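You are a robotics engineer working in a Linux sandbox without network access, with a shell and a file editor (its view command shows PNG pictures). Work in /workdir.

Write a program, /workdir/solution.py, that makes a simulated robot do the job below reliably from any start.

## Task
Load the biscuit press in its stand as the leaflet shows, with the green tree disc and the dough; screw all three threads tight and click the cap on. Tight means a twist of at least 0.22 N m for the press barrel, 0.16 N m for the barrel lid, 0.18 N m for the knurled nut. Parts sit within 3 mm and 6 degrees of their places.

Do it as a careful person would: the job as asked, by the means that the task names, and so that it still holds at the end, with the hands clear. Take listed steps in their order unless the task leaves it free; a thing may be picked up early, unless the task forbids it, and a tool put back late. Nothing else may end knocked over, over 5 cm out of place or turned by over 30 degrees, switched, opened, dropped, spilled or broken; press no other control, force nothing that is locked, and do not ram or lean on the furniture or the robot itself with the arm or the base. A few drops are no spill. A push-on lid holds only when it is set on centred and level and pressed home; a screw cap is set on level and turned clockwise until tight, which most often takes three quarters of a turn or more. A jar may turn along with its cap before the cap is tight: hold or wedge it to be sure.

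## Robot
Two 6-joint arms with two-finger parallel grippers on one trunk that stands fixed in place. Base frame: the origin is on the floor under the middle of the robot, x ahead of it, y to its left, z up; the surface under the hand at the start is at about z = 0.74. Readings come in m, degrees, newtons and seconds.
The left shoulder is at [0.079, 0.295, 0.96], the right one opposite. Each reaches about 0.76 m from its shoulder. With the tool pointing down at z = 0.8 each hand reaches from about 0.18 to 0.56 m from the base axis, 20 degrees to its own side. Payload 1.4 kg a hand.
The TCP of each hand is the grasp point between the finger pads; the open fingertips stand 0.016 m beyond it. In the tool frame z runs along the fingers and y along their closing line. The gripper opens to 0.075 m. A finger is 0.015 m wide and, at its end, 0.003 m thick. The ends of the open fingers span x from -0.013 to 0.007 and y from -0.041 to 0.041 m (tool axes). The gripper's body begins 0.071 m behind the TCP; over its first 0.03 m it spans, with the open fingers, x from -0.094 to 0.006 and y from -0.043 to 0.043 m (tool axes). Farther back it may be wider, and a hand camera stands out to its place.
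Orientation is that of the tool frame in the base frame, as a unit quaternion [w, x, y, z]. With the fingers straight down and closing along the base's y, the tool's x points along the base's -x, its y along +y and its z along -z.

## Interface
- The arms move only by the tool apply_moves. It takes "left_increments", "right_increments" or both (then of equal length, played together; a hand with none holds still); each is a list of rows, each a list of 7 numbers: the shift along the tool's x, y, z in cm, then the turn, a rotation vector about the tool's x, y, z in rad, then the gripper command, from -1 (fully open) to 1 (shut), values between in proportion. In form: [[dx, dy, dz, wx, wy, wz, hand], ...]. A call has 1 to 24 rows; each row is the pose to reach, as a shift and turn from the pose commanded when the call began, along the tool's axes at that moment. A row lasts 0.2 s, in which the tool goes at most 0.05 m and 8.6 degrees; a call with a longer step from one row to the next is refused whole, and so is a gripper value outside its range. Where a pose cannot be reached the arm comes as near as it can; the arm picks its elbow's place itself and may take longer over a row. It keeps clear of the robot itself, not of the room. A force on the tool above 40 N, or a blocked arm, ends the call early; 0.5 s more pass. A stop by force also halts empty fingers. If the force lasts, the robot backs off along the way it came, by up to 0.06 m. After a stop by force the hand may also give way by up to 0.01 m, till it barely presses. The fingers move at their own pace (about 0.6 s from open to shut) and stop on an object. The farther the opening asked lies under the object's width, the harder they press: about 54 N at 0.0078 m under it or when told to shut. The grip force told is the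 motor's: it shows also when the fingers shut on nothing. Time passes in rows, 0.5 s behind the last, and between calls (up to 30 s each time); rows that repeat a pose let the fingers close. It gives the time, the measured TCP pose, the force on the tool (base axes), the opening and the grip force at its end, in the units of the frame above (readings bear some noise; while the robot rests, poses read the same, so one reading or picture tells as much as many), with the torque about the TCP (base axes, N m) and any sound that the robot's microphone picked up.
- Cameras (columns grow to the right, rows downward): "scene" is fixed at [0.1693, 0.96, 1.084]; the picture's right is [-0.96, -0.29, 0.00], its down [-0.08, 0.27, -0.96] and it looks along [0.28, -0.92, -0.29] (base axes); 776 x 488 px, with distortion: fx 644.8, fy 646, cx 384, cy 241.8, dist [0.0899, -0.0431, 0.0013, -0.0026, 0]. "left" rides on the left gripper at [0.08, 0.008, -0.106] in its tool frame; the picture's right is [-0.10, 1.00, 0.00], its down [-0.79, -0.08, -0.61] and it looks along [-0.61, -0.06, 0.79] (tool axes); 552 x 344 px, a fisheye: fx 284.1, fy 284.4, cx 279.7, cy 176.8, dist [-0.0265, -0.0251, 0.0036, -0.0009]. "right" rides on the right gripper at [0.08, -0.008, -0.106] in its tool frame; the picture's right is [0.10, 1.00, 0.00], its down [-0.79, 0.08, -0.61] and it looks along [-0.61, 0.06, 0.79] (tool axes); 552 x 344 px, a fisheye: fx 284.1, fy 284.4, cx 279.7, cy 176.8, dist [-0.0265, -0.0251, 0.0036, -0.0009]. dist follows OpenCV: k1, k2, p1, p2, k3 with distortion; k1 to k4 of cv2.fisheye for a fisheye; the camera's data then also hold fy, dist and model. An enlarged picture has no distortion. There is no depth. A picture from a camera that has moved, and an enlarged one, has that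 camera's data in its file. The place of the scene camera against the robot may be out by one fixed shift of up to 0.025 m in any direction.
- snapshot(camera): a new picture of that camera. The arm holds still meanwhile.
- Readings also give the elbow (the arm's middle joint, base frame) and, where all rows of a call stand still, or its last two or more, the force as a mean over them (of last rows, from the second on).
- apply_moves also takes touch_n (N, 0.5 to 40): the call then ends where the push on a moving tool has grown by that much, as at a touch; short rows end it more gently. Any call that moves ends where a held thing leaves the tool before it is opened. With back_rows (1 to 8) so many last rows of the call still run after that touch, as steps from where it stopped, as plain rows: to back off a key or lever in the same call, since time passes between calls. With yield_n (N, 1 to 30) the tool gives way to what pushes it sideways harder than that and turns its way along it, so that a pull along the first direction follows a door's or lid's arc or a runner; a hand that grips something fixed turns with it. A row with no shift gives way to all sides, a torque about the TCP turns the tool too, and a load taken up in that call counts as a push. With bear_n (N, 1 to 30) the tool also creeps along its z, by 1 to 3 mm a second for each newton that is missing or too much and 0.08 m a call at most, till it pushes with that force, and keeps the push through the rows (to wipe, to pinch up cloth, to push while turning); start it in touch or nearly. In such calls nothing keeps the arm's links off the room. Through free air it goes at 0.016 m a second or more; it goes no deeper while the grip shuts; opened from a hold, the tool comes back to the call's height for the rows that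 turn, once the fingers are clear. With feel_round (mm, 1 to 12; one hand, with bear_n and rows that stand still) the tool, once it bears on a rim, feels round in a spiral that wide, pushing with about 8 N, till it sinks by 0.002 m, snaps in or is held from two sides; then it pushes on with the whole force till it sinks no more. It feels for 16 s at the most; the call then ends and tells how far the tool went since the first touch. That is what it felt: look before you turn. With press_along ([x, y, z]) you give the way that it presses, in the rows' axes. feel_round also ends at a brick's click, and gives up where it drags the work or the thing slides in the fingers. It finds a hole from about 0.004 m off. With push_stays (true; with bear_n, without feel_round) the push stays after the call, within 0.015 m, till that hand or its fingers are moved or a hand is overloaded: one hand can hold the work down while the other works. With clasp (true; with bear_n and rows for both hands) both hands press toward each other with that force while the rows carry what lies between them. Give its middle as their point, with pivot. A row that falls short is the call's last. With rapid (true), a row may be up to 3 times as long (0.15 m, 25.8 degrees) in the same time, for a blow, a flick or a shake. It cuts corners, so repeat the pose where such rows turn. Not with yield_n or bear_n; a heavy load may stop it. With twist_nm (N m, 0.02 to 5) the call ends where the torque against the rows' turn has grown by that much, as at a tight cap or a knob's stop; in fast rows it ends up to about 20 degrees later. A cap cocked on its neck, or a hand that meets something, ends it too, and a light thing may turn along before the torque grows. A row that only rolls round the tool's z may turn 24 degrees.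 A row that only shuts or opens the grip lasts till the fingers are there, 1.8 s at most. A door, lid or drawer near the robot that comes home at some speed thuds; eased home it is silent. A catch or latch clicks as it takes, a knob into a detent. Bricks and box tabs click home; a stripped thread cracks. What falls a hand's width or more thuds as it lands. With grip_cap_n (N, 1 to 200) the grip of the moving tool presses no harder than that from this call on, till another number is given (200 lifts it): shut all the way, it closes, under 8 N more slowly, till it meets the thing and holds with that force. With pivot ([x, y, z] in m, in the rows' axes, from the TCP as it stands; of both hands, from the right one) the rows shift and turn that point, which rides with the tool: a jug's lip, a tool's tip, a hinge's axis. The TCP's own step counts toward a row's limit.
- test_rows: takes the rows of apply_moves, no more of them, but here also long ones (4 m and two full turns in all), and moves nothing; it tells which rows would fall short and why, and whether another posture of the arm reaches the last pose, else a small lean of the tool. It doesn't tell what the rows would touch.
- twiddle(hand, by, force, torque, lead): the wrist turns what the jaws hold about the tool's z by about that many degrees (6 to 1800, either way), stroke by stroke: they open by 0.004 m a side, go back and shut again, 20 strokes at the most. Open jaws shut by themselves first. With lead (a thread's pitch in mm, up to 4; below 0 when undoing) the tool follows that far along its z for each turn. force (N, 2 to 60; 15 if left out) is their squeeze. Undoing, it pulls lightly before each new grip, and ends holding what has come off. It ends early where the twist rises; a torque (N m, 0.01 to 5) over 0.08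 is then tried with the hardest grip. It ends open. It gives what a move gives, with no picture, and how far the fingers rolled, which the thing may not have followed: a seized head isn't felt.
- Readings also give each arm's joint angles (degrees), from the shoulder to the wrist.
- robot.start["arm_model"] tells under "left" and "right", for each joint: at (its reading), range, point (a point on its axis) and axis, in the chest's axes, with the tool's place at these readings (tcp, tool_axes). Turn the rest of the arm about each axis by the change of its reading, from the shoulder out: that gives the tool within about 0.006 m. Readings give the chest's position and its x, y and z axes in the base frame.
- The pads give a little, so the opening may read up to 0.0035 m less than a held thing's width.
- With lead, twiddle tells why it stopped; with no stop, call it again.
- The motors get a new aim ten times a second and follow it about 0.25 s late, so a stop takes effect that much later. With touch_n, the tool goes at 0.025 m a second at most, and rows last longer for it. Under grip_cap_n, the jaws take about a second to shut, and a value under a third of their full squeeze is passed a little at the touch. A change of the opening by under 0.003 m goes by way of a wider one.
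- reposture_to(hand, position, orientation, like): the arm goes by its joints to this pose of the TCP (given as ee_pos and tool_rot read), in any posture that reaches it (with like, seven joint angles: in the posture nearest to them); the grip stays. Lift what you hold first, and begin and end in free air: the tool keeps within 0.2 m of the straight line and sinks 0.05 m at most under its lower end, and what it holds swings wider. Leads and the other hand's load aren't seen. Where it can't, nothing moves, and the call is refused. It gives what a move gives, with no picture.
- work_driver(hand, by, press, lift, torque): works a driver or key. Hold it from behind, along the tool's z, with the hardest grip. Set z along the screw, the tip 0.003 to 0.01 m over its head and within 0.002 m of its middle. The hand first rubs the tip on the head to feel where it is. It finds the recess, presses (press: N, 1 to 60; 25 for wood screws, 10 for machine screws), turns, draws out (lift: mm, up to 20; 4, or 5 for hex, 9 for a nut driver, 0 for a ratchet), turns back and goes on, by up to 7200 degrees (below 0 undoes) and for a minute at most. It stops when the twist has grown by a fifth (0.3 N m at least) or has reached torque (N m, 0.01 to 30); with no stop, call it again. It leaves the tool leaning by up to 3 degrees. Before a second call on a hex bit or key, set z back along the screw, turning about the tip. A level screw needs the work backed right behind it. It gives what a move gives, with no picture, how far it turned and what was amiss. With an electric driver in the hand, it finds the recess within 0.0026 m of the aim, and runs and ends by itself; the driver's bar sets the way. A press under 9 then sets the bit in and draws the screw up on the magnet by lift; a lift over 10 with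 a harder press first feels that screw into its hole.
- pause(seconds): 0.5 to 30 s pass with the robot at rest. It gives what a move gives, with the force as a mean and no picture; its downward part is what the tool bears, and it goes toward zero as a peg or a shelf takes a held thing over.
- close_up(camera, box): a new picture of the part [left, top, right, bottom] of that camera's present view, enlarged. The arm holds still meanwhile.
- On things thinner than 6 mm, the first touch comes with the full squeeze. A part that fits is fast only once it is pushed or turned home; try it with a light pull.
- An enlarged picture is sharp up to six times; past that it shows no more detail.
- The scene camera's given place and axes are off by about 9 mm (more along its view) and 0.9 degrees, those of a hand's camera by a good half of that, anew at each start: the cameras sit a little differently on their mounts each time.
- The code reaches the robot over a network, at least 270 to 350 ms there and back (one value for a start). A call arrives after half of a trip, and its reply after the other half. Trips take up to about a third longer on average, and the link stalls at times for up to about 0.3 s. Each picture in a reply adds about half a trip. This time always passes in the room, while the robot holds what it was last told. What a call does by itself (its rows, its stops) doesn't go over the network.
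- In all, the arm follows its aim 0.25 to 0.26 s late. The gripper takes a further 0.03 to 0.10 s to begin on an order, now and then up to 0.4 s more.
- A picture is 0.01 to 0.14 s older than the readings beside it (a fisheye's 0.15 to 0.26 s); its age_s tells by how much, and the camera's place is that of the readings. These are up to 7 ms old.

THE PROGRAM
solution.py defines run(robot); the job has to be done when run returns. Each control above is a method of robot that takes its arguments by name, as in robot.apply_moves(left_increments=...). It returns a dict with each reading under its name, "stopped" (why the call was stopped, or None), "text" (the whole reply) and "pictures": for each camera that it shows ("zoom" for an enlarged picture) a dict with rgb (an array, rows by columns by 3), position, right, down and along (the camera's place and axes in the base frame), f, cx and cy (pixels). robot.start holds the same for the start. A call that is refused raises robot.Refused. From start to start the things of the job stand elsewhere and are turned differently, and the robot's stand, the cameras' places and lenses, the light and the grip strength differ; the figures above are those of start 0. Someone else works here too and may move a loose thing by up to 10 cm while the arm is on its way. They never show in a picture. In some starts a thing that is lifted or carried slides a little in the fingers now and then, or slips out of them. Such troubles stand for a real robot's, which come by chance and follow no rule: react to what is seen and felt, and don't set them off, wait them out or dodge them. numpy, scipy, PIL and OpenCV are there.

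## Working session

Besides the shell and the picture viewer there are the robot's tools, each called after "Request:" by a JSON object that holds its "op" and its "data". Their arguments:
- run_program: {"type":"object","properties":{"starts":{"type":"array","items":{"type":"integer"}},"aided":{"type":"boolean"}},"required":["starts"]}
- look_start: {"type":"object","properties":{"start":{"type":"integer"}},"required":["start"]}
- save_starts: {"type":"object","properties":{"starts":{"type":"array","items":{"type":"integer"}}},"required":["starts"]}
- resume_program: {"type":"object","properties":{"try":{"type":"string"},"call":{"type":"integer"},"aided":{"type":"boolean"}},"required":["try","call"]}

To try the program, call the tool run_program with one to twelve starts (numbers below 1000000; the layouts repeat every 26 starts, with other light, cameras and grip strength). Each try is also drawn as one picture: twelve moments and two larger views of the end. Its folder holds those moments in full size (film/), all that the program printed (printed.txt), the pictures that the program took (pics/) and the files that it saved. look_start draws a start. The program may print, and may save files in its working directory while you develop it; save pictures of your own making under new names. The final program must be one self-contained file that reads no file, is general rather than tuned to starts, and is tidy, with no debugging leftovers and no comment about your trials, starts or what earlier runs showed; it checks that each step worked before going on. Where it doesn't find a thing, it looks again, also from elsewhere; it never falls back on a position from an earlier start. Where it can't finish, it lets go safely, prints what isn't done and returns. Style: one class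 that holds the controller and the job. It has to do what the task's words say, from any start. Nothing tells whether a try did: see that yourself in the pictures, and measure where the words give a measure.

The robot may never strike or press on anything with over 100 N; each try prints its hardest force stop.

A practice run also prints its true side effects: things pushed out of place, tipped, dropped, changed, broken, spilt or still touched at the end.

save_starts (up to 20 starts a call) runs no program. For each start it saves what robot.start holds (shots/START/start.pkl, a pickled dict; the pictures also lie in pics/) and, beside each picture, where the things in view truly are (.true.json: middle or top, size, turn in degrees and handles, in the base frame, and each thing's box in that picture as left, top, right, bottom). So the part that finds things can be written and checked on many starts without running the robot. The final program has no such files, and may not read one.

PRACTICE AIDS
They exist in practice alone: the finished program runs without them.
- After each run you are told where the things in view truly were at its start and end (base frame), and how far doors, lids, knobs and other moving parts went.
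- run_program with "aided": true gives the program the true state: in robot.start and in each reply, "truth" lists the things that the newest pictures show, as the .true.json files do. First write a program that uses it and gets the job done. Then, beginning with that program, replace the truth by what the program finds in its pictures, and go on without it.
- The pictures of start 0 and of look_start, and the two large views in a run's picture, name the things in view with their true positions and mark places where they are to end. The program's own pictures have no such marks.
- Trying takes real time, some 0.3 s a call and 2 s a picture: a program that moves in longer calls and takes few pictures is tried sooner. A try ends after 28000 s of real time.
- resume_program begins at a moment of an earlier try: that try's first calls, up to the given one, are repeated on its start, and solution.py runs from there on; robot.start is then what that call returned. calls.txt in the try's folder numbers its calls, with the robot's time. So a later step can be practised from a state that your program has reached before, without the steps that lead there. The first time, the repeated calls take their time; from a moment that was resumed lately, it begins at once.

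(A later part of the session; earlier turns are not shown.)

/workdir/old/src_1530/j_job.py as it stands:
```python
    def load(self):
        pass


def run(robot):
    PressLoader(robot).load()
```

```bash
cd /workdir; cat src/j_job.py
```

```text
    # ------------------------------------------------------------------- putting parts in place

    def watch(self, hand, point, elevation=25):
        """Sets a hand's camera to see a point from the side while the other hand works there."""
        views = self.viewpoints(hand, point, [0.3, 0.36, 0.42, 0.48], [8, 18, 28, 40, 55], self.mounted())
        working = heading(self.pose(OTHER[hand])[:, Z])
        cost = (np.cos(views.azimuth - working) ** 2 + np.abs(views.elevation - elevation * DEG) + views.blocked
                + 4 * np.abs(views.distance - 0.37) + self.random.uniform(0, 0.2, len(views.joints)))
        return any(self.travel(hand, views.joints[k]) for k in np.argsort(cost)[:3])

    def height(self, name):
        return self.pose(name)[Z, 3] - self.pose("stand")[Z, 3]

    def above(self, guide, height, name):
        """An upright pose for a part on a guide's axis, this high above the table."""
        axis, stand = self.pose(guide), self.pose("stand")
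        point = apply(axis, [0, 0, (height - self.height(guide)) / axis[Z, Z]])
        return shift(*point) @ turn(Z, heading(stand[:, X]) + PARTS[name].yaw)

    def inspect(self, name, guide, hands):
        """Looks at a part and its guide, and counts the cameras that saw both."""
        count = 0
        for hand in hands:
            names = list(dict.fromkeys(["stand", guide, name]))
            seen = self.look(hand, names, self.pose(name)[:3, 3], 0.09)
            count += name in seen and len(seen) > 1
        return count

    def lowest(self, name):
        """How low a held part may go before the fingertips come near the rim of what takes it."""
        tips = apply(inv(self.value[name]), np.array([[FINGER_FRONT, 0, FINGER[-1, 0]]]) * MM)
        rim = PARTS[name].gates[0]
        return 0 if rim.guide == "plunger" else rim.mouth + {"dough": 4, "disc": 0}.get(name, 2) * MM - tips[0, Z]

    def align(self, name, gate, aside):
        """Lines a held part up just above a gate, but for an offset."""
        hand, rounds = self.parent[name], 0
        # Seen along the fingers, the squeezed dough is out of shape.
        cameras = [OTHER[hand]] if name == "dough" else [hand, OTHER[hand]]
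        for tried in range(8):
            if self.inspect(name, gate.guide, cameras) < (1 if tried else len(cameras)):
                self.loosen(name, SLIDE)
                self.loosen("stand", doubts(15, 0, 0, 4) * (tried - rounds))
                self.watch(OTHER[hand], self.pose(name)[:3, 3])
                self.look(OTHER[hand], ["stand"], self.middle("stand"), 0.17)
                continue
            goal = shift(*aside, 0) @ self.above(gate.guide, max(gate.mouth + 3 * MM, self.lowest(name)), name)
            if self.off(name, goal) < (1 + 0.2 * rounds) * MM or rounds > 3:
                return
            self.settle(hand, name, goal)
            rounds += 1
        raise RuntimeError(f"the {name} was not seen over its place")

    def lower(self, name, gate):
        """Lowers a held part through a gate, bit by bit, rubbing round where it catches; false if that is in vain."""
        hand, end = self.parent[name], max(gate.end, self.lowest(name))
        hold = inv(self.above(gate.guide, self.height(name), name)) @ self.pose(hand)
        angles, radii = np.arange(14) * np.pi / 4, np.r_[0, 0.7, [1.4] * 10, 0.7, 0] * MM
        for height in steps(self.height(name), end, 0.012):
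            # A disc that is let go before it is past the ring's chamfer would tip and jam.
            enough = max(height + 0.5 * MM, gate.mouth - 1.5 * MM) if name == "disc" else height + 3 * MM
            tool = self.above(gate.guide, height, name) @ hold
            if not self.glide(hand, tool, 4 * MM):
                return False
            if self.height(name) > enough - 0.5 * MM:
                rub = shift(radii * np.cos(angles), radii * np.sin(angles), -3 * MM)
                self.drive(hand, self.joints_for(hand, rub @ tool))
            if self.height(name) > enough:
                return False
        return True

    def insert(self, name):
        hand, gates = self.parent[name], PARTS[name].gates
        self.go(hand, self.above(gates[0].guide, gates[0].mouth + 0.025, name) @ inv(self.value[name]))
        self.watch(OTHER[hand], self.pose(name)[:3, 3] - [0, 0, 0.02])
        self.loosen(name, SLIDE)
        self.snapped = False
        for gate in gates:
            for tried in range(4):
                self.align(name, gate, self.random.normal(0, 0.4 * MM * tried, 2))
                if self.lower(name, gate):
                    break
                self.glide(hand, rise(gate.mouth + 9 * MM - self.height(name)) @ self.pose(hand), 6 * MM)
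                self.loosen(name, SLIDE / 2)
                self.loosen((hand, "play"), np.full(6, BACKLASH))
            else:
                raise RuntimeError(f"the {name} catches on the {gate.guide}")

    def orbit(self, hand, tool, angles, lead=0):
        """Joint readings that swing the tool from a pose round the press, sinking with a thread."""
        axis = shift(*self.pose("stand")[:3, 3])
        return self.joints_for(hand, rise(angles / (2 * np.pi) * lead) @ axis @ turn(Z, angles) @ inv(axis) @ tool)

    def swing_room(self, hand, tool, opening):
        """The least and the greatest angle by which the tool can swing from a pose round the press."""
        angles = np.arange(-100, 101, 5) * DEG
        joints = self.orbit(hand, tool, angles)
        gaps = self.gaps(hand, joints, opening, self.obstacles(hand, self.mounted()[1:])).min(-1)
        shut = angles[(joint_room(joints) < 3 * DEG) | (gaps < 0.012) | (np.abs(np.cos(joints[:, 4])) > 0.72)]
        free = (angles > shut[shut < 0].max(initial=-np.pi)) & (angles < shut[shut > 0].min(initial=np.pi))
        # A nearly straight elbow holds the hand's height poorly.
        free &= joints[:, 2] > min(38 * DEG, joints[free, 2].max() - 14 * DEG)
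        return angles[free].min(), angles[free].max()

    def swung(self, hand, tool):
        return wrap(heading(self.pose(hand)[:, Y]) - heading(tool[:, Y]))

    def twist(self, hand):
        """The torque that resists a clockwise turn round the press."""
        lever = (self.pose(hand) - self.pose("stand"))[:3, 3]
        return self.reply[hand + "_ft_torque"][Z] + np.cross(lever, self.reply[hand + "_force"])[Z]

    def screw(self, name):
        """Turns a part clockwise, stroke by stroke, until it is down and the twist is ample."""
        hand, spec = self.parent[name], PARTS[name]
        azimuth, pitch = heading(self.pose(hand)[:, Z]), np.pi - lean(self.pose(hand))
        height, width, left = spec.grip, spec.width, (spec.gates[-1].end - spec.seat) / spec.lead * 2 * np.pi
        tool, idle, push = self.pose(hand), [0.1], 5
        self.assume(name, rise(spec.gates[-1].end), doubts(0.7, 0.7, 1), "stand")
        for stroke in range(40):
            if stroke and name == "lid":
                pitch, height, width = 59 * DEG, -MM, 54.7 * MM  # its neck would slip, its rim does not
            if stroke:
                tool = shift(*self.pose("stand")[:3, 3]) @ grip_pose(azimuth, pitch, self.height(name) + height)
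            end, start = self.swing_room(hand, tool, width + 0.014)
            if stroke:
                self.set_jaws(hand, width + 0.014)
                self.drive(hand, self.orbit(hand, tool, steps(self.swung(hand, tool), start, 7.3 * DEG)), 0.5)
                self.set_jaws(hand, 0)
            start = self.swung(hand, tool)
            near = left < 100 * DEG
            end = start - np.clip(start - end, 5 * DEG, 120 * DEG if near else min(120 * DEG, left - 45 * DEG))
            tool = rise(-start / (2 * np.pi) * spec.lead) @ tool
            path = self.orbit(hand, tool, steps(start, end, (4 if near else 7.3) * DEG), spec.lead)
            free = self.drive(hand, path, push=3, twist_nm=0.2)
            turned = start - self.swung(hand, tool)
            left -= turned
            self.value[name] = self.value[name] @ rise(max(-turned / (2 * np.pi) * spec.lead, spec.seat - self.height(name)))
            self.loosen(name, doubts(0.3, 0.5, 0.5))
            self.loosen("stand", doubts(0.7, 0, 0, 1 if free else 4))
            if not free or stroke % 2:
                self.look(OTHER[hand], ["stand", name], self.middle("barrel"), 0.115)
            if free:
                idle.append(self.twist(hand))
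            elif self.height(name) < spec.seat + 1.5 * MM:
                if self.tighten(hand, tool, np.median(idle), push):
                    return
                push += 2
            if push > 13:
                break
        raise RuntimeError(f"the {name} does not come tight")

    def tighten(self, hand, tool, idle, push):
        """Winds the twist up in small steps, well past that of idle turning; false if the part still turns."""
        start = self.swung(hand, tool)
        for angle in start - np.arange(2, 17, 2) * DEG:
            self.drive(hand, self.orbit(hand, tool, angle + np.array([DEG, 0])), push=push)
            if self.twist(hand) > idle + 0.42:
                break
        tight = self.twist(hand) > idle + 0.32
        self.drive(hand, self.orbit(hand, tool, steps(angle, self.swung(hand, tool), 2 * DEG)))
        self.loosen("stand", doubts(1.5, 0, 0, 4))
        return tight

    def steady(self, hand):
        """Grips the rod just above the nut, so that a push on the cap does not squash the dough."""
        azimuth, pitch = grid(np.arange(0, 360, 6) * DEG, np.array([56, 64, 72, 80, 88]) * DEG)
        grips = grip_pose(azimuth, pitch, 0.143)
        tools = self.pose("stand") @ grips
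        cost = self.rate(hand, 0.024, self.obstacles(hand, ["plunger", "nut", "lid"]), [tools, tools @ rise(-0.05)])
        if cost.min() == np.inf:
            return False
        self.set_jaws(hand, 0.024)
        if not self.travel(hand, self.joints_for(hand, tools[cost.argmin()] @ rise(-0.05))):
            return False
        self.look(hand, ["plunger", "lid", "nut"], self.middle("nut"), 0.07)
        self.glide(hand, rise(5 * MM) @ self.pose("stand") @ grips[cost.argmin()])
        self.settle(hand, hand, self.pose("stand") @ grips[cost.argmin()])
        self.glide(hand, rise(-6 * MM) @ self.pose("stand") @ grips[cost.argmin()], 3 * MM)
        self.set_jaws(hand, 0)
        return True

    def click(self, name):
        """Presses a part down ever harder until it snaps on."""
        hand = self.parent[name]
        self.steady(OTHER[hand])
        tool = self.pose(hand)
        for push in range(3, 22, 3):
            tool[Z, 3] = self.pose(hand)[Z, 3]
            self.drive(hand, self.joints_for(hand, np.array([tool] * 3)), push=push - np.arange(3)[::-1])
            if self.snapped:
                break
        self.drive(hand, self.joints_for(hand, np.array([tool] * 3)), push=np.linspace(push, 0, 4)[1:])
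        if not self.snapped:
            raise RuntimeError(f"the {name} did not click")

    def sits(self, name, height):
        """Whether a part is seen on the press at this height. If not, it counts as loose again."""
        place = rise(height) @ turn(Z, PARTS[name].yaw)
        for tried in range(3):
            for hand in HANDS if tried else ():
                self.watch(hand, apply(self.pose("stand") @ place, [0, 0, HEIGHT[name] / 2]), 25 + 20 * (height < 0.02))
            self.assume(name, place, doubts(0.8, 1.5, 1.5, 3) * (1 + tried), "stand")
            seen = any([name in self.look(hand, self.mounted(), self.middle(name), 0.1) for hand in HANDS])
            miss = np.abs(as_step(inv(place) @ self.value[name]))
            if seen and (miss < doubts(4, 2.7, 5, 4.5 if name == "bar" else 180)).all():
                return True
        self.attach(name, None, doubts(1, 1, 1))
        if not seen:
            self.forget(name)
        return False

    def mount(self, name):
        """One attempt to bring a part to its place and make it fast."""
        spec = PARTS[name]
        if self.parent.get(name) not in HANDS:
            self.fetch(name)
        hand = self.parent[name]
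        self.insert(name)
        if spec.lead:
            self.screw(name)
        if name == "cap":
            self.click(name)
        self.attach(name, "stand", doubts(1, 1.5, 1))
        self.let_go(hand)
        self.withdraw()
        if not self.sits(name, spec.seat):
            if not spec.lead and name != "cap":
                raise RuntimeError(f"the {name} has not settled in its place")
            print(f"The {name} was felt to be fast, but it is not seen in its place.")
            self.assume(name, rise(spec.seat), doubts(1, 1.5, 1), "stand")

    def withdraw(self):
        """Brings both hands away from the work, the upper one first; a part that is held stays in the hand."""
        for hand in sorted(HANDS, key=lambda side: -self.pose(side)[Z, 3]):
            if self.held(hand):
                self.lift(self.held(hand)[0], 0)
            elif self.arms[hand].jaw > -1:
                self.let_go(hand)

    def step(self, name):
        """Mounts a part, starting over from wherever it is after a mishap."""
        spec = PARTS[name]
        for _ in range(7):
            try:
                return self.mount(name)
            except (RuntimeError, self.robot.Refused) as trouble:
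                if name in self.mounted():
                    raise
                print(f"Trying again: {trouble}.")
                self.withdraw()
                if name in self.value and name not in self.things and self.on_press(name):
                    if self.sits(name, spec.gates[-1].end if spec.lead else spec.seat):
                        if not spec.lead and name != "cap":
                            return
                        self.attach(name, None, doubts(1, 1, 1))
        raise RuntimeError(f"the {name} could not be put in its place")

    def retire(self):
        """Sets down whatever is still held and brings both hands clear."""
        self.withdraw()
        for hand in sorted(HANDS, key=self.held):
            for name in self.held(hand):
                places = self.free_places(name)[:300]
                tools = places @ inv(self.value[name])
                cost = self.rate(hand, PARTS[name].opening, self.obstacles(hand), [tools, backed_off(tools)])
                self.set_down(name, places[cost.argmin()])
            self.park(hand)

    def load(self):
        undone = list(PARTS)
        try:
            self.survey()
            while undone:
                self.step(undone[0])
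                undone.pop(0)
        except (RuntimeError, self.robot.Refused) as trouble:
            print(f"Stopped: {trouble}. Not done: {', '.join(undone)}.")
        else:
            print("The press is loaded, its three threads are tight and the cap has clicked on.")
        try:
            self.retire()
        except (RuntimeError, self.robot.Refused) as trouble:
            print(f"The hands could not be cleared: {trouble}.")


def run(robot):
    PressLoader(robot).load()
```

```bash
cd /workdir; cat src/i_handling.py src/h_moving.py
```

```text
    # ------------------------------------------------------------------- choosing and taking grips

    @staticmethod
    def grips(name, final):
        """Tool poses in a part's frame, by symmetry and kind of grip, and what each kind costs. Final
        grips can put the part in its place; the others only move it on the table."""
        spec = PARTS[name]
        pitches = spec.pitches if final else np.array([35, 45, 25, 51, 54, 15, 56, 57.5, 0, -15, -30, -45]) * DEG
        sides, outs = (np.arange(-2, 3) * (13 if final else 26), (0, -44)) if name == "bar" else ((0,), (0,))
        rank, side, out, shallow = grid(np.arange(len(pitches)), np.array(sides) * DEG, np.array(outs[:2 - final]) * MM,
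                                        np.array([0, 4][:2 - final]) * MM)
        kinds = shift(out, 0, 0) @ grip_pose(side, pitches[rank], spec.grip) @ rise(-shallow)
        symmetries = turn(Z, np.arange(0, 6.2, spec.period))
        if name == "dough":
            symmetries = np.r_[symmetries, symmetries @ rise(HEIGHT[name]) @ turn(X, np.pi)]
        balls, solids = hand_balls(spec.opening), [(np.eye(4), solid) for solid in SOLIDS[name]]
        fits = clearance(carried(kinds, balls), balls[:, 3], solids)[:, 1:].min(1) > MM
        return symmetries[:, None] @ kinds[fits], (0.3 * rank + np.abs(side) - 40 * out + 700 * shallow)[fits]

    def rate(self, hand, opening, solids, stages):
        """How cramped each grip is over some stages; infinite where out of reach or in touch."""
        cost = np.zeros(stages[0].shape[:-2])
        for tools in stages:
            live = np.isfinite(cost)
            joints = self.joints_for(hand, tools[live])
            room = joint_room(joints)
            added = np.where(room > DEG, np.clip(1 - room / (20 * DEG), 0, 1) ** 2, np.inf)
            gaps = self.gaps(hand, joints[room > DEG], opening, solids)
            added[room > DEG] += np.where(gaps > 0, 2 * np.clip(1 - gaps / 0.025, 0, 1) ** 2, np.inf).sum(-1)
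            cost[live] += added + 0.1 * ((joints - JOINT_ZEROS)[:, 4:] ** 2).sum(1)
        return cost

    def plan(self, name, source, target=None):
        """The best hand and grips to take a part from one pose to another, by default to its place."""
        spec, best = PARTS[name], Record(cost=np.inf)
        grips, costs = self.grips(name, target is None)
        place = self.pose("stand") @ turn(Z, spec.yaw) @ rise(spec.gates[-1].end) if target is None else target
        hover = spec.gates[0].mouth - spec.gates[-1].end + 0.025 if target is None else 0.04
        for hand in HANDS:
            take, put = (self.rate(hand, spec.opening, self.solids([name]), [tools, backed_off(tools), lift @ tools])
                         for tools, lift in ((source @ grips, rise(0.04)), (rise(2 * MM) @ place @ grips, rise(hover))))
            cost = take.min(0) + put.min(0) + costs
            kind = cost.argmin()
            if cost[kind] < best.cost:
                best = Record(cost=cost[kind], hand=hand, take=grips[take[:, kind].argmin(), kind],
                              put=grips[put[:, kind].argmin(), kind], target=target)
        return best

    def free_places(self, name):
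        """Upright poses for a part on bare table with room around, in no order."""
        reach = int((RADIUS[name] + 0.02) / CELL)
        points = CELLS[cv2.erode(self.bare.astype(np.uint8), np.ones((2 * reach,) * 2)) > 0]
        nearest = np.minimum(*(norm((points - shoulder(hand))[:, :2], axis=1) for hand in HANDS))
        room = clearance(points[:, None], 0, self.solids([name]))[:, 1:].min(1)
        points = self.random.permutation(points[(nearest > 0.25) & (nearest < 0.55) & (room > 0.07)])
        return shift(*points.T) @ turn(Z, self.random.uniform(0, 2 * np.pi, len(points)))

    def plan_stopover(self, name):
        """A plan to set a part down where it can be gripped anew for its place."""
        best, found = Record(cost=np.inf), 0
        for place in self.free_places(name)[:60]:
            onward = self.plan(name, place).cost
            if onward < best.cost:
                plan = self.plan(name, self.pose(name), place)
                plan.cost += onward
                found += plan.cost < np.inf
                best = min(best, plan, key=lambda option: option.cost)
            if found > 5:
                break
        return best

    def pick(self, name, plan):
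        hand, width = plan.hand, PARTS[name].width
        self.park(OTHER[hand])
        self.go(hand, backed_off(self.pose(name) @ plan.take))
        for _ in range(2):
            if not self.confirm(hand, name):
                raise RuntimeError(f"the {name} is not where it was")
            self.set_jaws(hand, PARTS[name].opening)
            self.glide(hand, backed_off(self.pose(name) @ plan.take, 0.3))
            if self.look(hand, [name]):
                break
            self.glide(hand, backed_off(self.pose(name) @ plan.take))
        self.glide(hand, backed_off(self.pose(name) @ plan.take, 0.2))
        self.settle(hand, hand, self.pose(name) @ plan.take, 1.6 * MM, 0.9)
        for _ in range(3) if name == "disc" else ():
            # The disc's lower half has to stay free, so the fingertips' height matters.
            if not self.look(hand, [name]) or self.off(hand, self.pose(name) @ plan.take, 3) < 1.8 * MM:
                break
            self.settle(hand, hand, self.pose(name) @ plan.take, 1.7 * MM, 3)
        self.set_jaws(hand, 0, 4 if name == "dough" else 200)
        if abs(self.opening(hand) - width + MM) > 5 * MM and not (name == "bar" and self.opening(hand) > width / 2):
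            self.forget(name)
            raise RuntimeError(f"the fingers missed the {name}")
        miss = as_step(inv(self.pose(hand) @ PAD) @ self.pose(name) @ plan.take @ PAD) * [1, 0, 1, 0, 1, 0]
        self.assume(name, PAD @ as_pose(miss) @ inv(plan.put @ PAD), doubts(0.7, 1, 1, 1), hand)
        self.lift(name, 0.04)

    def on_press(self, name):
        return norm((self.pose(name) - self.pose("stand"))[:2, 3]) < 0.03

    def lift(self, name, least):
        """Raises a held part by at least so much, and clear of the press if it is on it."""
        way = max(least, (PARTS[name].gates[0].mouth + 0.025 - self.height(name)) * self.on_press(name))
        self.glide(self.parent[name], rise(way) @ self.pose(self.parent[name]), 8 * MM)

    def check_hold(self, name):
        """Sees how a part sits in the fingers by now."""
        for doubt in (SLIDE, 3 * SLIDE):
            self.loosen(name, doubt)
            if self.look(self.parent[name], [name]):
                return

    def let_go(self, hand):
        self.set_jaws(hand, self.opening(hand) + 0.018)
        self.glide(hand, backed_off(self.pose(hand)))
        self.set_jaws(hand, FULL_OPENING)

    def set_down(self, name, place):
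        hand = self.parent[name]
        self.go(hand, rise(0.04) @ place @ inv(self.value[name]))
        self.check_hold(name)
        self.glide(hand, rise(0.012) @ place @ inv(self.value[name]), trust=0.8)
        self.glide(hand, rise(-1.5 * MM) @ place @ inv(self.value[name]), 3 * MM)
        self.assume(name, place, doubts(4, 0.3, 0.1, 10))
        self.let_go(hand)

    def fetch(self, name):
        """Takes a part up with a grip that can put it in its place."""
        for _ in range(6):
            self.search()
            hand = HANDS[int(self.middle(name)[Y] < 0)]
            self.park(OTHER[hand])
            if self.view(hand, self.middle(name), 0.3, 50, ignore=[name]):
                self.confirm(hand, name)
                self.scan(hand)
            if self.missing():
                continue
            plan = self.plan(name, self.pose(name))
            if plan.cost == np.inf:
                plan = self.plan_stopover(name)
            if plan.cost == np.inf:
                break
            self.pick(name, plan)
            if plan.target is None:
                return
            self.set_down(name, plan.target)
        raise RuntimeError(f"no grip on the {name} can bring it to its place")

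    # --------------------------------------------------------------------------------- moving

    def send(self, hand, aims, **options):
        """Sends the tool through these commanded poses; false if the call was stopped on the way."""
        arm, poses = self.arms[hand], []
        for start, end in zip([arm.command, *aims], aims):
            poses += straight(start, end, 0.045, 8.4 * DEG)
        for first in range(0, len(poses), 24):
            batch = np.array(poses[first:first + 24])
            moves = inv(arm.command) @ batch
            rows = np.c_[100 * moves[:, :3, 3], as_step(moves)[:, 3:], [arm.jaw] * len(batch)]
            self.take_in(self.robot.apply_moves(**{hand + "_increments": rows.round(6).tolist()}, **options))
            self.loosen((hand, "play"), PLAY * np.array([1.2, 0.3, 0.3, 0.3, 1, 1]))
            arm.command = batch[-1]
            stopped = self.reply["stopped"] or "out of reach" in self.reply["text"]
            for side in HANDS if stopped else ():
                self.arms[side].command = self.read_tool(side)
            for name in self.held(hand):
                if self.opening(hand) < 3 * MM:
                    self.forget(name)
                    raise RuntimeError(f"the {name} slipped out of the fingers")
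            if stopped:
                return False
        return True

    def set_jaws(self, hand, opening, squeeze=200):
        self.arms[hand].jaw = float(np.clip(1 - 2 * opening / FULL_OPENING, -1, 1))
        self.send(hand, [self.arms[hand].command], grip_cap_n=squeeze)

    def drive(self, hand, path, trust=0, push=0, leads=None, **options):
        """Follows a row of joint readings, each joint led by as much as its friction holds it back.
        In free air a share (trust) of the miss at the end is made up for in the moves that follow."""
        arm = self.arms[hand]
        friction = FRICTION + FRICTION_BY_LOAD * np.abs(joint_loads(hand, path, ARM_WEIGHTS))
        if leads is None:
            lead, leads = (solve_joints(hand, arm.command) - arm.joints) / friction[0], []
            for step in np.diff(np.r_[[arm.joints], path], axis=0):
                lead = np.clip(lead + step / (0.05 * DEG), -1, 1)
                leads.append(lead)
        strain = joint_loads(hand, path, [(6, PAD, 1)]) * np.reshape(push, (-1, 1)) / STIFFNESS
        done = self.send(hand, frames(hand, path + friction * leads + strain)[6], **options)
        if done and np.ptp(path[-8:, 0]) > BACKLASH:
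            arm.joints[0] = solve_joints(hand, self.read_tool(hand))[0] - BACKLASH * leads[-1][0]
        miss = as_step(inv(frames(hand, path[-1])[6]) @ frames(hand, arm.joints)[6])
        if done and norm(miss[:3]) < 0.02:
            arm.command = arm.command @ as_pose(miss * np.repeat([trust, min(trust, 0.3)], 3))
        return done

    def glide(self, hand, goal, pace=0.012, **options):
        """Moves the tool straight to a true pose, by about so much each row."""
        poses = np.array(straight(self.pose(hand), goal, pace, 5 * pace))
        return self.drive(hand, self.joints_for(hand, poses), **options)

    def off(self, name, goal, upward=0.55):
        """How far a thing is from a pose, with this weight on its height."""
        return norm((goal - self.pose(name))[:3, 3] * [1, 1, upward])

    def settle(self, hand, name, goal, within=1.1 * MM, upward=0.55):
        """Lowers the free tool until it, or the thing that it holds, rests at a true pose. As every
        joint comes from the same side each time, its friction always acts alike and is made up for."""
        tool = goal @ inv(self.pose(name)) @ self.pose(hand)
        high, low = self.joints_for(hand, rise(np.array([6 * MM, 0])) @ tool)
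        shares = np.array([0.5, 1, 1, 0.85, 0.65, 0.45, 0.28, 0.14, 0.05, 0])[:, None]
        path = low + shares * np.copysign(np.maximum(np.abs(high - low), 0.2 * DEG), high - low)
        for trust in (0.9, 0.6, 0.5, 0.5):
            if self.off(name, goal, upward) < within:
                return
            path[0] = (self.arms[hand].joints + path[1]) / 2
            self.drive(hand, path, trust, leads=(2 * shares - 1) * np.sign(high - low))

    def held(self, hand):
        return [name for name in self.things if self.parent[name] == hand]

    def solids(self, ignore=()):
        known = [name for name in self.things if name not in ignore]
        return [(self.pose(name), solid) for name in known for solid in SOLIDS[name]] + ROBOT_BODY

    def obstacles(self, hand, ignore=()):
        other = self.true_frames(OTHER[hand], self.arms[OTHER[hand]].joints)
        return self.solids([*ignore, *self.held(hand)]) + arm_solids(other, self.opening(OTHER[hand]))

    def gaps(self, hand, joints, opening=FULL_OPENING, solids=None):
        """For each posture, the gaps that the arm and its load leave to the table and the obstacles."""
        balls = hand_balls(opening)
        if solids is None:
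            # A part that has not been found could stand anywhere.
            solids = self.obstacles(hand) + [(rise(TABLE), post(2000, 0, 135))] * bool(self.missing())
            for name in self.held(hand):
                points = apply(self.value[name], MESHES[name].edges[::14, 0])
                balls = np.r_[balls, np.c_[points, np.zeros(len(points))]]
        return arm_gaps(self.true_frames(hand, joints), balls, solids)

    def route(self, hand, stops):
        """Rows of joint readings through some postures, each row short enough for the arm."""
        path = [stops[0]]
        for start, end in zip(stops, stops[1:]):
            tools = frames(hand, np.linspace(start, end, 9))[6]
            rates = 8 * as_step(inv(tools[:-1]) @ tools[1:])
            rows = max(norm(rates[:, :3], axis=1).max() / 0.03, norm(rates[:, 3:], axis=1).max() / (5.8 * DEG))
            path += list(np.linspace(start, end, int(rows) + 2)[1:])

    def travel(self, hand, goal):
        """Goes through free air to a posture; false if there is no way."""
        start = self.arms[hand].joints
        up, back = np.array([0, -1, 0, 1, 0, 0]) * DEG, np.array([0, -2, 1.3, 0.7, 0, 0]) * DEG
        detours = [[]] + [vias for lift in (6 * up, 6 * back, 14 * up, 14 * back, 26 * up)
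                          for vias in ([start + lift], [goal + lift], [start + lift, goal + lift])]
        detours += [[np.r_[start[0], PARKED[1:]], np.r_[goal[0], PARKED[1:]]]]
        detours += [[(start + goal) / 2 + 12 * back + self.random.normal(0, 20 * DEG, 6)] for _ in range(30)]
        opening, best = self.opening(hand), (np.inf, None)
        ends = self.gaps(hand, np.array([start, goal]), opening)
        for tried, vias in enumerate(detours):
            path = self.route(hand, [start, *(np.clip(via, *JOINT_LIMITS) for via in vias), goal])
            fine = np.linspace(path[:-1], path[1:], 2, endpoint=False, axis=1).reshape(-1, 6)
            gained = np.arange(len(fine))[:, None] * 1.5 * MM
            wanted = np.minimum(np.minimum(ends[0] + gained, ends[1] + gained[::-1]) - 3 * MM, 0.03)
            gaps = self.gaps(hand, fine, opening)
            lack = max((wanted - gaps).max(), 0)
            if (gaps > np.minimum(wanted - 3 * MM, 5 * MM)).all() and lack < best[0]:
                best = lack, path
            if best[0] <= tried * 0.5 * MM:
                break
        return best[1] is not None and self.drive(hand, eased(best[1]), 0.3)

    def go(self, hand, tool):
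        joints = self.joints_for(hand, tool)
        if joint_room(joints) < 0 or not self.travel(hand, joints):
            raise RuntimeError(f"the {hand} hand found no free way")

    def park(self, hand):
        if np.abs(self.arms[hand].joints - PARKED).max() > 3 * DEG:
            self.travel(hand, PARKED)
```

```bash
cd /workdir; cat src/e_state.py src/f_seeing.py
```

```text
# ---------------------------------------------------------------------------------------- the job

FRICTION = np.array([0.4, 0.15, 0.37, 0.38, 0.25, 0.33]) * DEG
FRICTION_BY_LOAD = np.array([0, 0.05, 0, 0, 0, 0]) * DEG
STIFFNESS = np.array([80, 80, 80, 10, 10, 10])
SAG = np.array([0, 0.04, 0.03, 0.3, 0.23, 0]) * DEG
JOINT_DOUBTS = np.array([0.8, 1, 0.8, 3.5, 2.5, 3.5]) * DEG
PLAY, BACKLASH = 0.06 * DEG, 0.135 * DEG


def doubts(across, along, tilt, spin=0.01):
    """Standard deviations of a pose, given in mm and degrees."""
    return np.array([across * MM, across * MM, along * MM, tilt * DEG, tilt * DEG, spin * DEG])


def part(width, grip, pitches, gates, seat, lead=0, period=10, yaw=0):
    """How a part is held and where it goes, in mm and degrees. The fingertips are so far above the part's
    foot, the other heights are those of that foot above the table. At each gate the part is lined up
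    with a guide just above one height, then lowered to another. It looks the same after each period."""
    return Record(width=width * MM, grip=grip * MM, pitches=np.array(pitches) * DEG, seat=seat * MM, lead=lead * MM,
                  gates=[Record(guide=guide, mouth=mouth * MM, end=end * MM) for guide, mouth, end in gates],
                  period=period * DEG, yaw=yaw * DEG, opening=min((width + 22) * MM, FULL_OPENING))


PARTS = {
    "ring": part(56, 6.5, (35, 43, 25, 49, 15, 5), [("stand", 24, 18.5)], 14, period=60),
    "disc": part(45, 2.2, (35, 45, 25, 52, 15, 5), [("ring", 32, 29)], 18),
    "barrel": part(45, 42, (50, 58, 42, 66, 34), [("ring", 32, 30.7)], 23.2, lead=3),
    "dough": part(34, 52, (45, 55, 35, 65, 25, 75, 15), [("barrel", 114, 70)], 23),
    "plunger": part(10, 67, (55, 65, 45, 75, 35), [("barrel", 113, 89)], 88),
    "lid": part(17.6, 18.5, (52, 56, 48), [("plunger", 223, 124), ("barrel", 113, 110.8)], 103.3, lead=3),
    "bar": part(37.8, 2.5, (48, 51, 44), [("plunger", 223, 149), ("lid", 139, 121)], 118.3, period=180, yaw=91),
    "nut": part(32, 3.5, (48, 51, 44), [("plunger", 223, 149), ("lid", 139, 133.3)], 127.3, lead=2),
    "cap": part(38, 10.5, (45, 52, 38), [("plunger", 223, 212.5)], 211),
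}
SLIDE = np.array([3 * MM, 0.2 * MM, 3 * MM, 0.4 * DEG, 4 * DEG, 0.4 * DEG])


class PressLoader:
    def __init__(self, robot):
        self.robot, self.reply = robot, robot.pause(seconds=1)
        self.value, self.parent, self.slot = {}, {}, {}
        self.spread = np.zeros((0, 0))
        self.things, self.arms = [], {}
        self.bare = np.zeros(CELLS.shape[:2], bool)
        self.random = np.random.default_rng(0)
        self.snapped = False
        for hand in HANDS:
            self.add_arm(hand)

    def add_arm(self, hand):
        """Starts the filter's picture of an arm: its errors are unknown, but they nearly cancel
        where the tool hangs ahead of the shoulder."""
        lens, tool = self.robot.snapshot(camera=hand)["pictures"][hand], self.read_tool(hand)
        ahead = solve_joints(hand, shift(0.35, -0.28 * SIDE[hand], 0.96) @ turn(Y, np.pi))
        mount = inv(tool) @ self.read_camera(lens)
        self.arms[hand] = Record(lens=lens, mount=mount, command=tool, joints=ahead, jaw=-1.0)
        for i, axis in enumerate(JOINT_AXES):
            doubt = doubts(0.7, 0.7, 0.2, 0.2) if i else doubts(30, 6, 0.5)
            doubt[3 + axis] = JOINT_DOUBTS[i]
            self.assume((hand, i), rise(0 if i else 3 * MM), doubt)
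        self.assume((hand, "camera"), mount, doubts(4.5, 5.5, 0.4, 0.4), hand)
        self.assume((hand, "sag"), SAG.copy(), SAG / 6 + 0.025 * DEG)
        self.assume((hand, "play"), np.zeros(6), np.full(6, PLAY))
        slopes = self.relative(None, hand)[1][:3]
        self.learn(slopes, slopes @ self.spread @ slopes.T, np.zeros(3), np.eye(3) / (2.5 * MM) ** 2)
        self.note_joints(hand)

    # ------------------------------------------------------------------------------- readings

    def read_tool(self, hand):
        pose = shift(*self.reply[hand + "_ee_pos"])
        pose[:3, :3] = Rotation.from_quat(np.roll(self.reply[hand + "_tool_rot"], -1)).as_matrix()
        return pose

    @staticmethod
    def read_camera(picture):
        pose = shift(*picture["position"])
        pose[:3, :3] = Rotation.from_matrix(np.c_[picture["right"], picture["down"], picture["along"]]).as_matrix()
        return pose

    def opening(self, hand):
        return self.reply[hand + "_grip_width"]

    def note_joints(self, hand):
        """Takes in a reading of the tool. The arm trails its first motor by that joint's backlash,
        and what is known of the joints' play fades as they move."""
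        arm, joints = self.arms[hand], solve_joints(hand, self.read_tool(hand))
        joints[0] += np.clip(arm.joints[0] - joints[0], -BACKLASH, BACKLASH)
        kept, slot = np.exp(-np.abs(joints - arm.joints).max() / (8 * DEG)), self.slot[hand, "play"]
        self.value[hand, "play"] *= kept
        self.spread[slot] *= kept
        self.spread[:, slot] *= kept
        self.loosen((hand, "play"), np.full(6, PLAY * np.sqrt(1 - kept ** 2)))
        arm.joints = joints

    def take_in(self, reply):
        self.reply = reply
        self.snapped |= "snap" in reply["text"]
        for hand in HANDS:
            self.note_joints(hand)

    # ----------------------------------------------------------------------------- the filter

    def assume(self, name, value, doubt, parent=None):
        """Starts a pose, or a vector of six, anew."""
        if name not in self.slot:
            self.slot[name] = slice(len(self.spread), len(self.spread) + 6)
            self.spread = np.pad(self.spread, (0, 6))
        if name in SOLIDS and name not in self.things:
            self.things.append(name)
        self.value[name], self.parent[name] = value, parent
        self.spread[self.slot[name]] = self.spread[:, self.slot[name]] = 0
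        self.loosen(name, doubt)

    def forget(self, name):
        self.value[name], self.parent[name] = self.pose(name), None
        self.things.remove(name)

    def loosen(self, name, doubt):
        """Adds doubt in the axes of what carries a thing: about the pads, else about its own foot."""
        value, axes = self.value[name], np.eye(6)
        if value.ndim == 2:
            gripped = name in PARTS and self.parent[name] in HANDS
            axes = adjoint(inv(value) @ (PAD if gripped else shift(*value[:3, 3])))
        self.spread[self.slot[name], self.slot[name]] += axes * doubt ** 2 @ axes.T

    def true_frames(self, hand, joints):
        loads = joint_loads(hand, joints, ARM_WEIGHTS)
        give = self.value[hand, "sag"] * loads + self.value[hand, "play"]
        give[..., 4] += BACKLASH * np.tanh(loads[..., 4] / 0.05)
        return frames(hand, joints + give, [self.value[hand, i] for i in range(6)])

    def joints_for(self, hand, tool):
        """The joint readings at which the tool truly has this pose."""
        joints = wanted = solve_joints(hand, tool)
        for _ in range(4):
            joints = joints + wanted - solve_joints(hand, self.true_frames(hand, joints)[6])
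        return joints

    def locate(self, name):
        """A pose in the base frame, and how it moves with the filter's state."""
        slopes = np.zeros((6, len(self.spread)))
        if name is None:
            return np.eye(4), slopes
        if name in HANDS:
            joints = self.arms[name].joints
            chain, screws = self.true_frames(name, joints), slopes[:, self.slot[name, "play"]]
            for i, (axis, sign) in enumerate(zip(JOINT_AXES, joint_signs(name))):
                slopes[:, self.slot[name, i]] = motion = adjoint(chain[i])
                screws[:, i] = sign * motion[:, 3 + axis]
            slopes[:, self.slot[name, "sag"]] = screws * joint_loads(name, joints, ARM_WEIGHTS)
            return chain[6], slopes
        pose, slopes = self.locate(self.parent[name])
        pose = pose @ self.value[name]
        slopes[:, self.slot[name]] = adjoint(pose)
        return pose, slopes

    def pose(self, name):
        return self.locate(name)[0]

    def middle(self, name):
        return apply(self.pose(name), [0, 0, HEIGHT[name] / 2])

    def relative(self, origin, name):
        """A pose in another's frame, and how it steps in its own axes with the filter's state."""
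        (base, base_slopes), (pose, slopes) = self.locate(origin), self.locate(name)
        return inv(base) @ pose, adjoint(inv(pose)) @ (slopes - base_slopes)

    def attach(self, name, parent, doubt):
        """From now on the thing moves with a hand, with the stand or (None) not at all."""
        self.value[name], slopes = self.relative(parent, name)
        self.parent[name] = parent
        self.spread[self.slot[name]] = slopes @ self.spread
        self.spread[:, self.slot[name]] = self.spread @ slopes.T
        self.loosen(name, doubt)

    def learn(self, slopes, spread, step, information):
        """Updates the state from a pose that had this spread and was then refined by this step."""
        gain = np.linalg.solve(spread, slopes @ self.spread).T
        self.spread -= gain @ (spread - inv(inv(spread) + information)) @ gain.T
        for name, slot in self.slot.items():
            if self.value[name].ndim == 1:
                self.value[name] = self.value[name] + gain[slot] @ step
            else:
                change = as_pose(gain[slot] @ step)
                self.value[name], axes = self.value[name] @ change, adjoint(inv(change))
                self.spread[slot] = axes @ self.spread[slot]
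                self.spread[:, slot] = self.spread[:, slot] @ axes.T
        self.spread = (self.spread + self.spread.T) / 2

    # --------------------------------------------------------------------------------- seeing

    def picture(self, hand, box=None):
        """A picture from a hand's camera, or a close-up of a box in it, once the arm is at rest."""
        for _ in range(2):
            if box is None:
                picture = self.robot.snapshot(camera=hand)["pictures"][hand]
            else:
                picture = self.robot.close_up(camera=hand, box=[int(edge) for edge in box])["pictures"]["zoom"]
            sway = as_step(inv(self.read_tool(hand) @ self.arms[hand].mount) @ self.read_camera(picture))
            if norm(sway[:3]) < 3 * MM and norm(sway[3:]) < 0.55 * DEG:
                break
            self.take_in(self.robot.pause(seconds=0.5))
        return picture

    def close_up(self, hand, box):
        picture = self.picture(hand, box)
        return Record(hand=hand, focal=picture["f"], centre=np.array([picture["cx"], picture["cy"]]) - 0.5,
                      image=cv2.GaussianBlur(picture["rgb"].astype(np.float32), (0, 0), 0.7), maps={},
                      fingers={side: fingers_mesh(self.opening(side)) for side in HANDS})

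    def snap(self, hand, point, radius):
        """A close-up of a ball round a point."""
        lens = self.arms[hand].lens
        local = apply(inv(self.pose((hand, "camera"))), point)
        half = np.clip(lens["f"] * radius / norm(local), 46, 165)
        middle = np.clip(fisheye(local, lens), half, np.array(lens["rgb"].shape[1::-1]) - 1 - half)
        return self.close_up(hand, [*middle - half, *middle + half])

    def blockers(self, shot, name, pose):
        """The shadows of all that may hide a thing at this pose in the camera's frame."""
        eye = inv(self.pose((shot.hand, "camera")))
        meshes = []
        for hand in HANDS:
            tool = eye @ self.pose(hand)
            meshes += [(PALM, tool)] + [(shot.fingers[hand], tool)] * (hand != name)
        if name not in HANDS:
            target = apply(pose, [0, 0, HEIGHT[name] / 2])
            for other in self.things:
                if other != name and other in MESHES:
                    place = eye @ self.pose(other)
                    middle = apply(place, [0, 0, HEIGHT[other] / 2])
                    if norm(middle - target * norm(middle) / norm(target)) < RADIUS[name] + RADIUS[other]:
                        meshes.append((MESHES[other], place))
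        return np.concatenate([shadow_cones(*mesh) for mesh in meshes], 1)

    def match(self, shot, name):
        """Fits a thing, or a hand's fingers, where the filter expects it in a shot."""
        pose, slopes = self.relative((shot.hand, "camera"), name)
        ray = inv(pose)[:3, 3]
        spread = slopes @ self.spread @ slopes.T + np.diag(doubts(0.15, 0.2, 0.2, 0.2) ** 2)
        spread[:3, :3] += np.outer(ray, ray) * (0.002 if name in ("stand", *HANDS) else 0.008) ** 2
        mesh = shot.fingers[name] if name in HANDS else MESHES[name]
        fit = fit_edges(mesh, pose, spread, shot, self.blockers(shot, name, pose))
        fit.slopes, fit.spread = slopes, spread
        return fit

    def observe(self, shot, name, least=0.33):
        """Learns from a thing in a shot, and tells whether it was seen where it was expected."""
        fit = self.match(shot, name)
        if fit.score < least or fit.surprise > 40 or (name == "disc" and not is_green(shot, fit.line.pixels)):
            return False
        if name == "stand" and norm(fit.step[:3]) > 0.012:
            # After a long step the filter's slopes are stale, so the shot is fitted once more.
            self.learn(fit.slopes, fit.spread, fit.step, 0)
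            return self.observe(shot, name, least)
        self.learn(fit.slopes, fit.spread, fit.step, fit.information)
        return True

    def look(self, hand, names, point=None, radius=None):
        """Takes a close-up, by default of the last thing named, and gives the names of those seen."""
        if point is None:
            point, radius = self.middle(names[-1]), RADIUS[names[-1]] + 0.025
        shot = self.snap(hand, point, radius)
        return [name for name in names if self.observe(shot, name)]

    def viewpoints(self, hand, point, distances, elevations, ignore=(), rolls=(0,)):
        """Postures from which a hand's camera has a point in plain view between the open fingers."""
        swing, distance, elevation, roll, nod = grid(np.arange(-70, 71, 14) * DEG, distances,
                                                     np.array(elevations) * DEG, np.array(rolls) * DEG,
                                                     np.array([6, 18]) * DEG)
        azimuth = heading(point - shoulder(hand)) + swing
        mount = self.value[hand, "camera"]
        squint = np.arctan2(-mount[X, Z], mount[Z, Z]) - nod
        eye = shift(*point) @ turn(Z, azimuth) @ turn(Y, np.pi / 2 + elevation) @ rise(-distance)
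        joints = self.joints_for(hand, eye @ turn(Z, roll) @ turn(Y, squint) @ shift(*-mount[:3, 3]))
        k = np.flatnonzero((joint_room(joints) > 4 * DEG) & (joints[:, 2] > 42 * DEG))
        k = k[self.gaps(hand, joints[k]).min(-1) > 0.03]
        sight = point + (eye[k, None, :3, 3] - point) * np.linspace(0.25, 0.9, 12)[:, None]
        free = clearance(sight, 0, self.obstacles(hand, ignore))[:, 1:].min(-1)
        return Record(joints=joints[k], azimuth=azimuth[k], swing=swing[k], elevation=elevation[k],
                      distance=distance[k], roll=roll[k], nod=nod[k], blocked=np.clip(1 - free / 0.025, 0, 3))

    def view(self, hand, point, distance, elevation, swing=0, roll=0, ignore=()):
        """Brings a camera as near as it can to looking at a point in the given way (in degrees)."""
        views = self.viewpoints(hand, point, distance + np.array([0, 0.05, 0.12, 0.2]), range(15, 76, 12), ignore,
                                sorted({0, roll}))
        cost = (np.abs(views.swing - swing * DEG) + np.abs(views.elevation - elevation * DEG) + views.blocked
                + np.abs(views.roll - roll * DEG) + 4 * views.distance - views.nod / 2)
        return any(self.travel(hand, views.joints[k]) for k in np.argsort(cost)[:3])
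```

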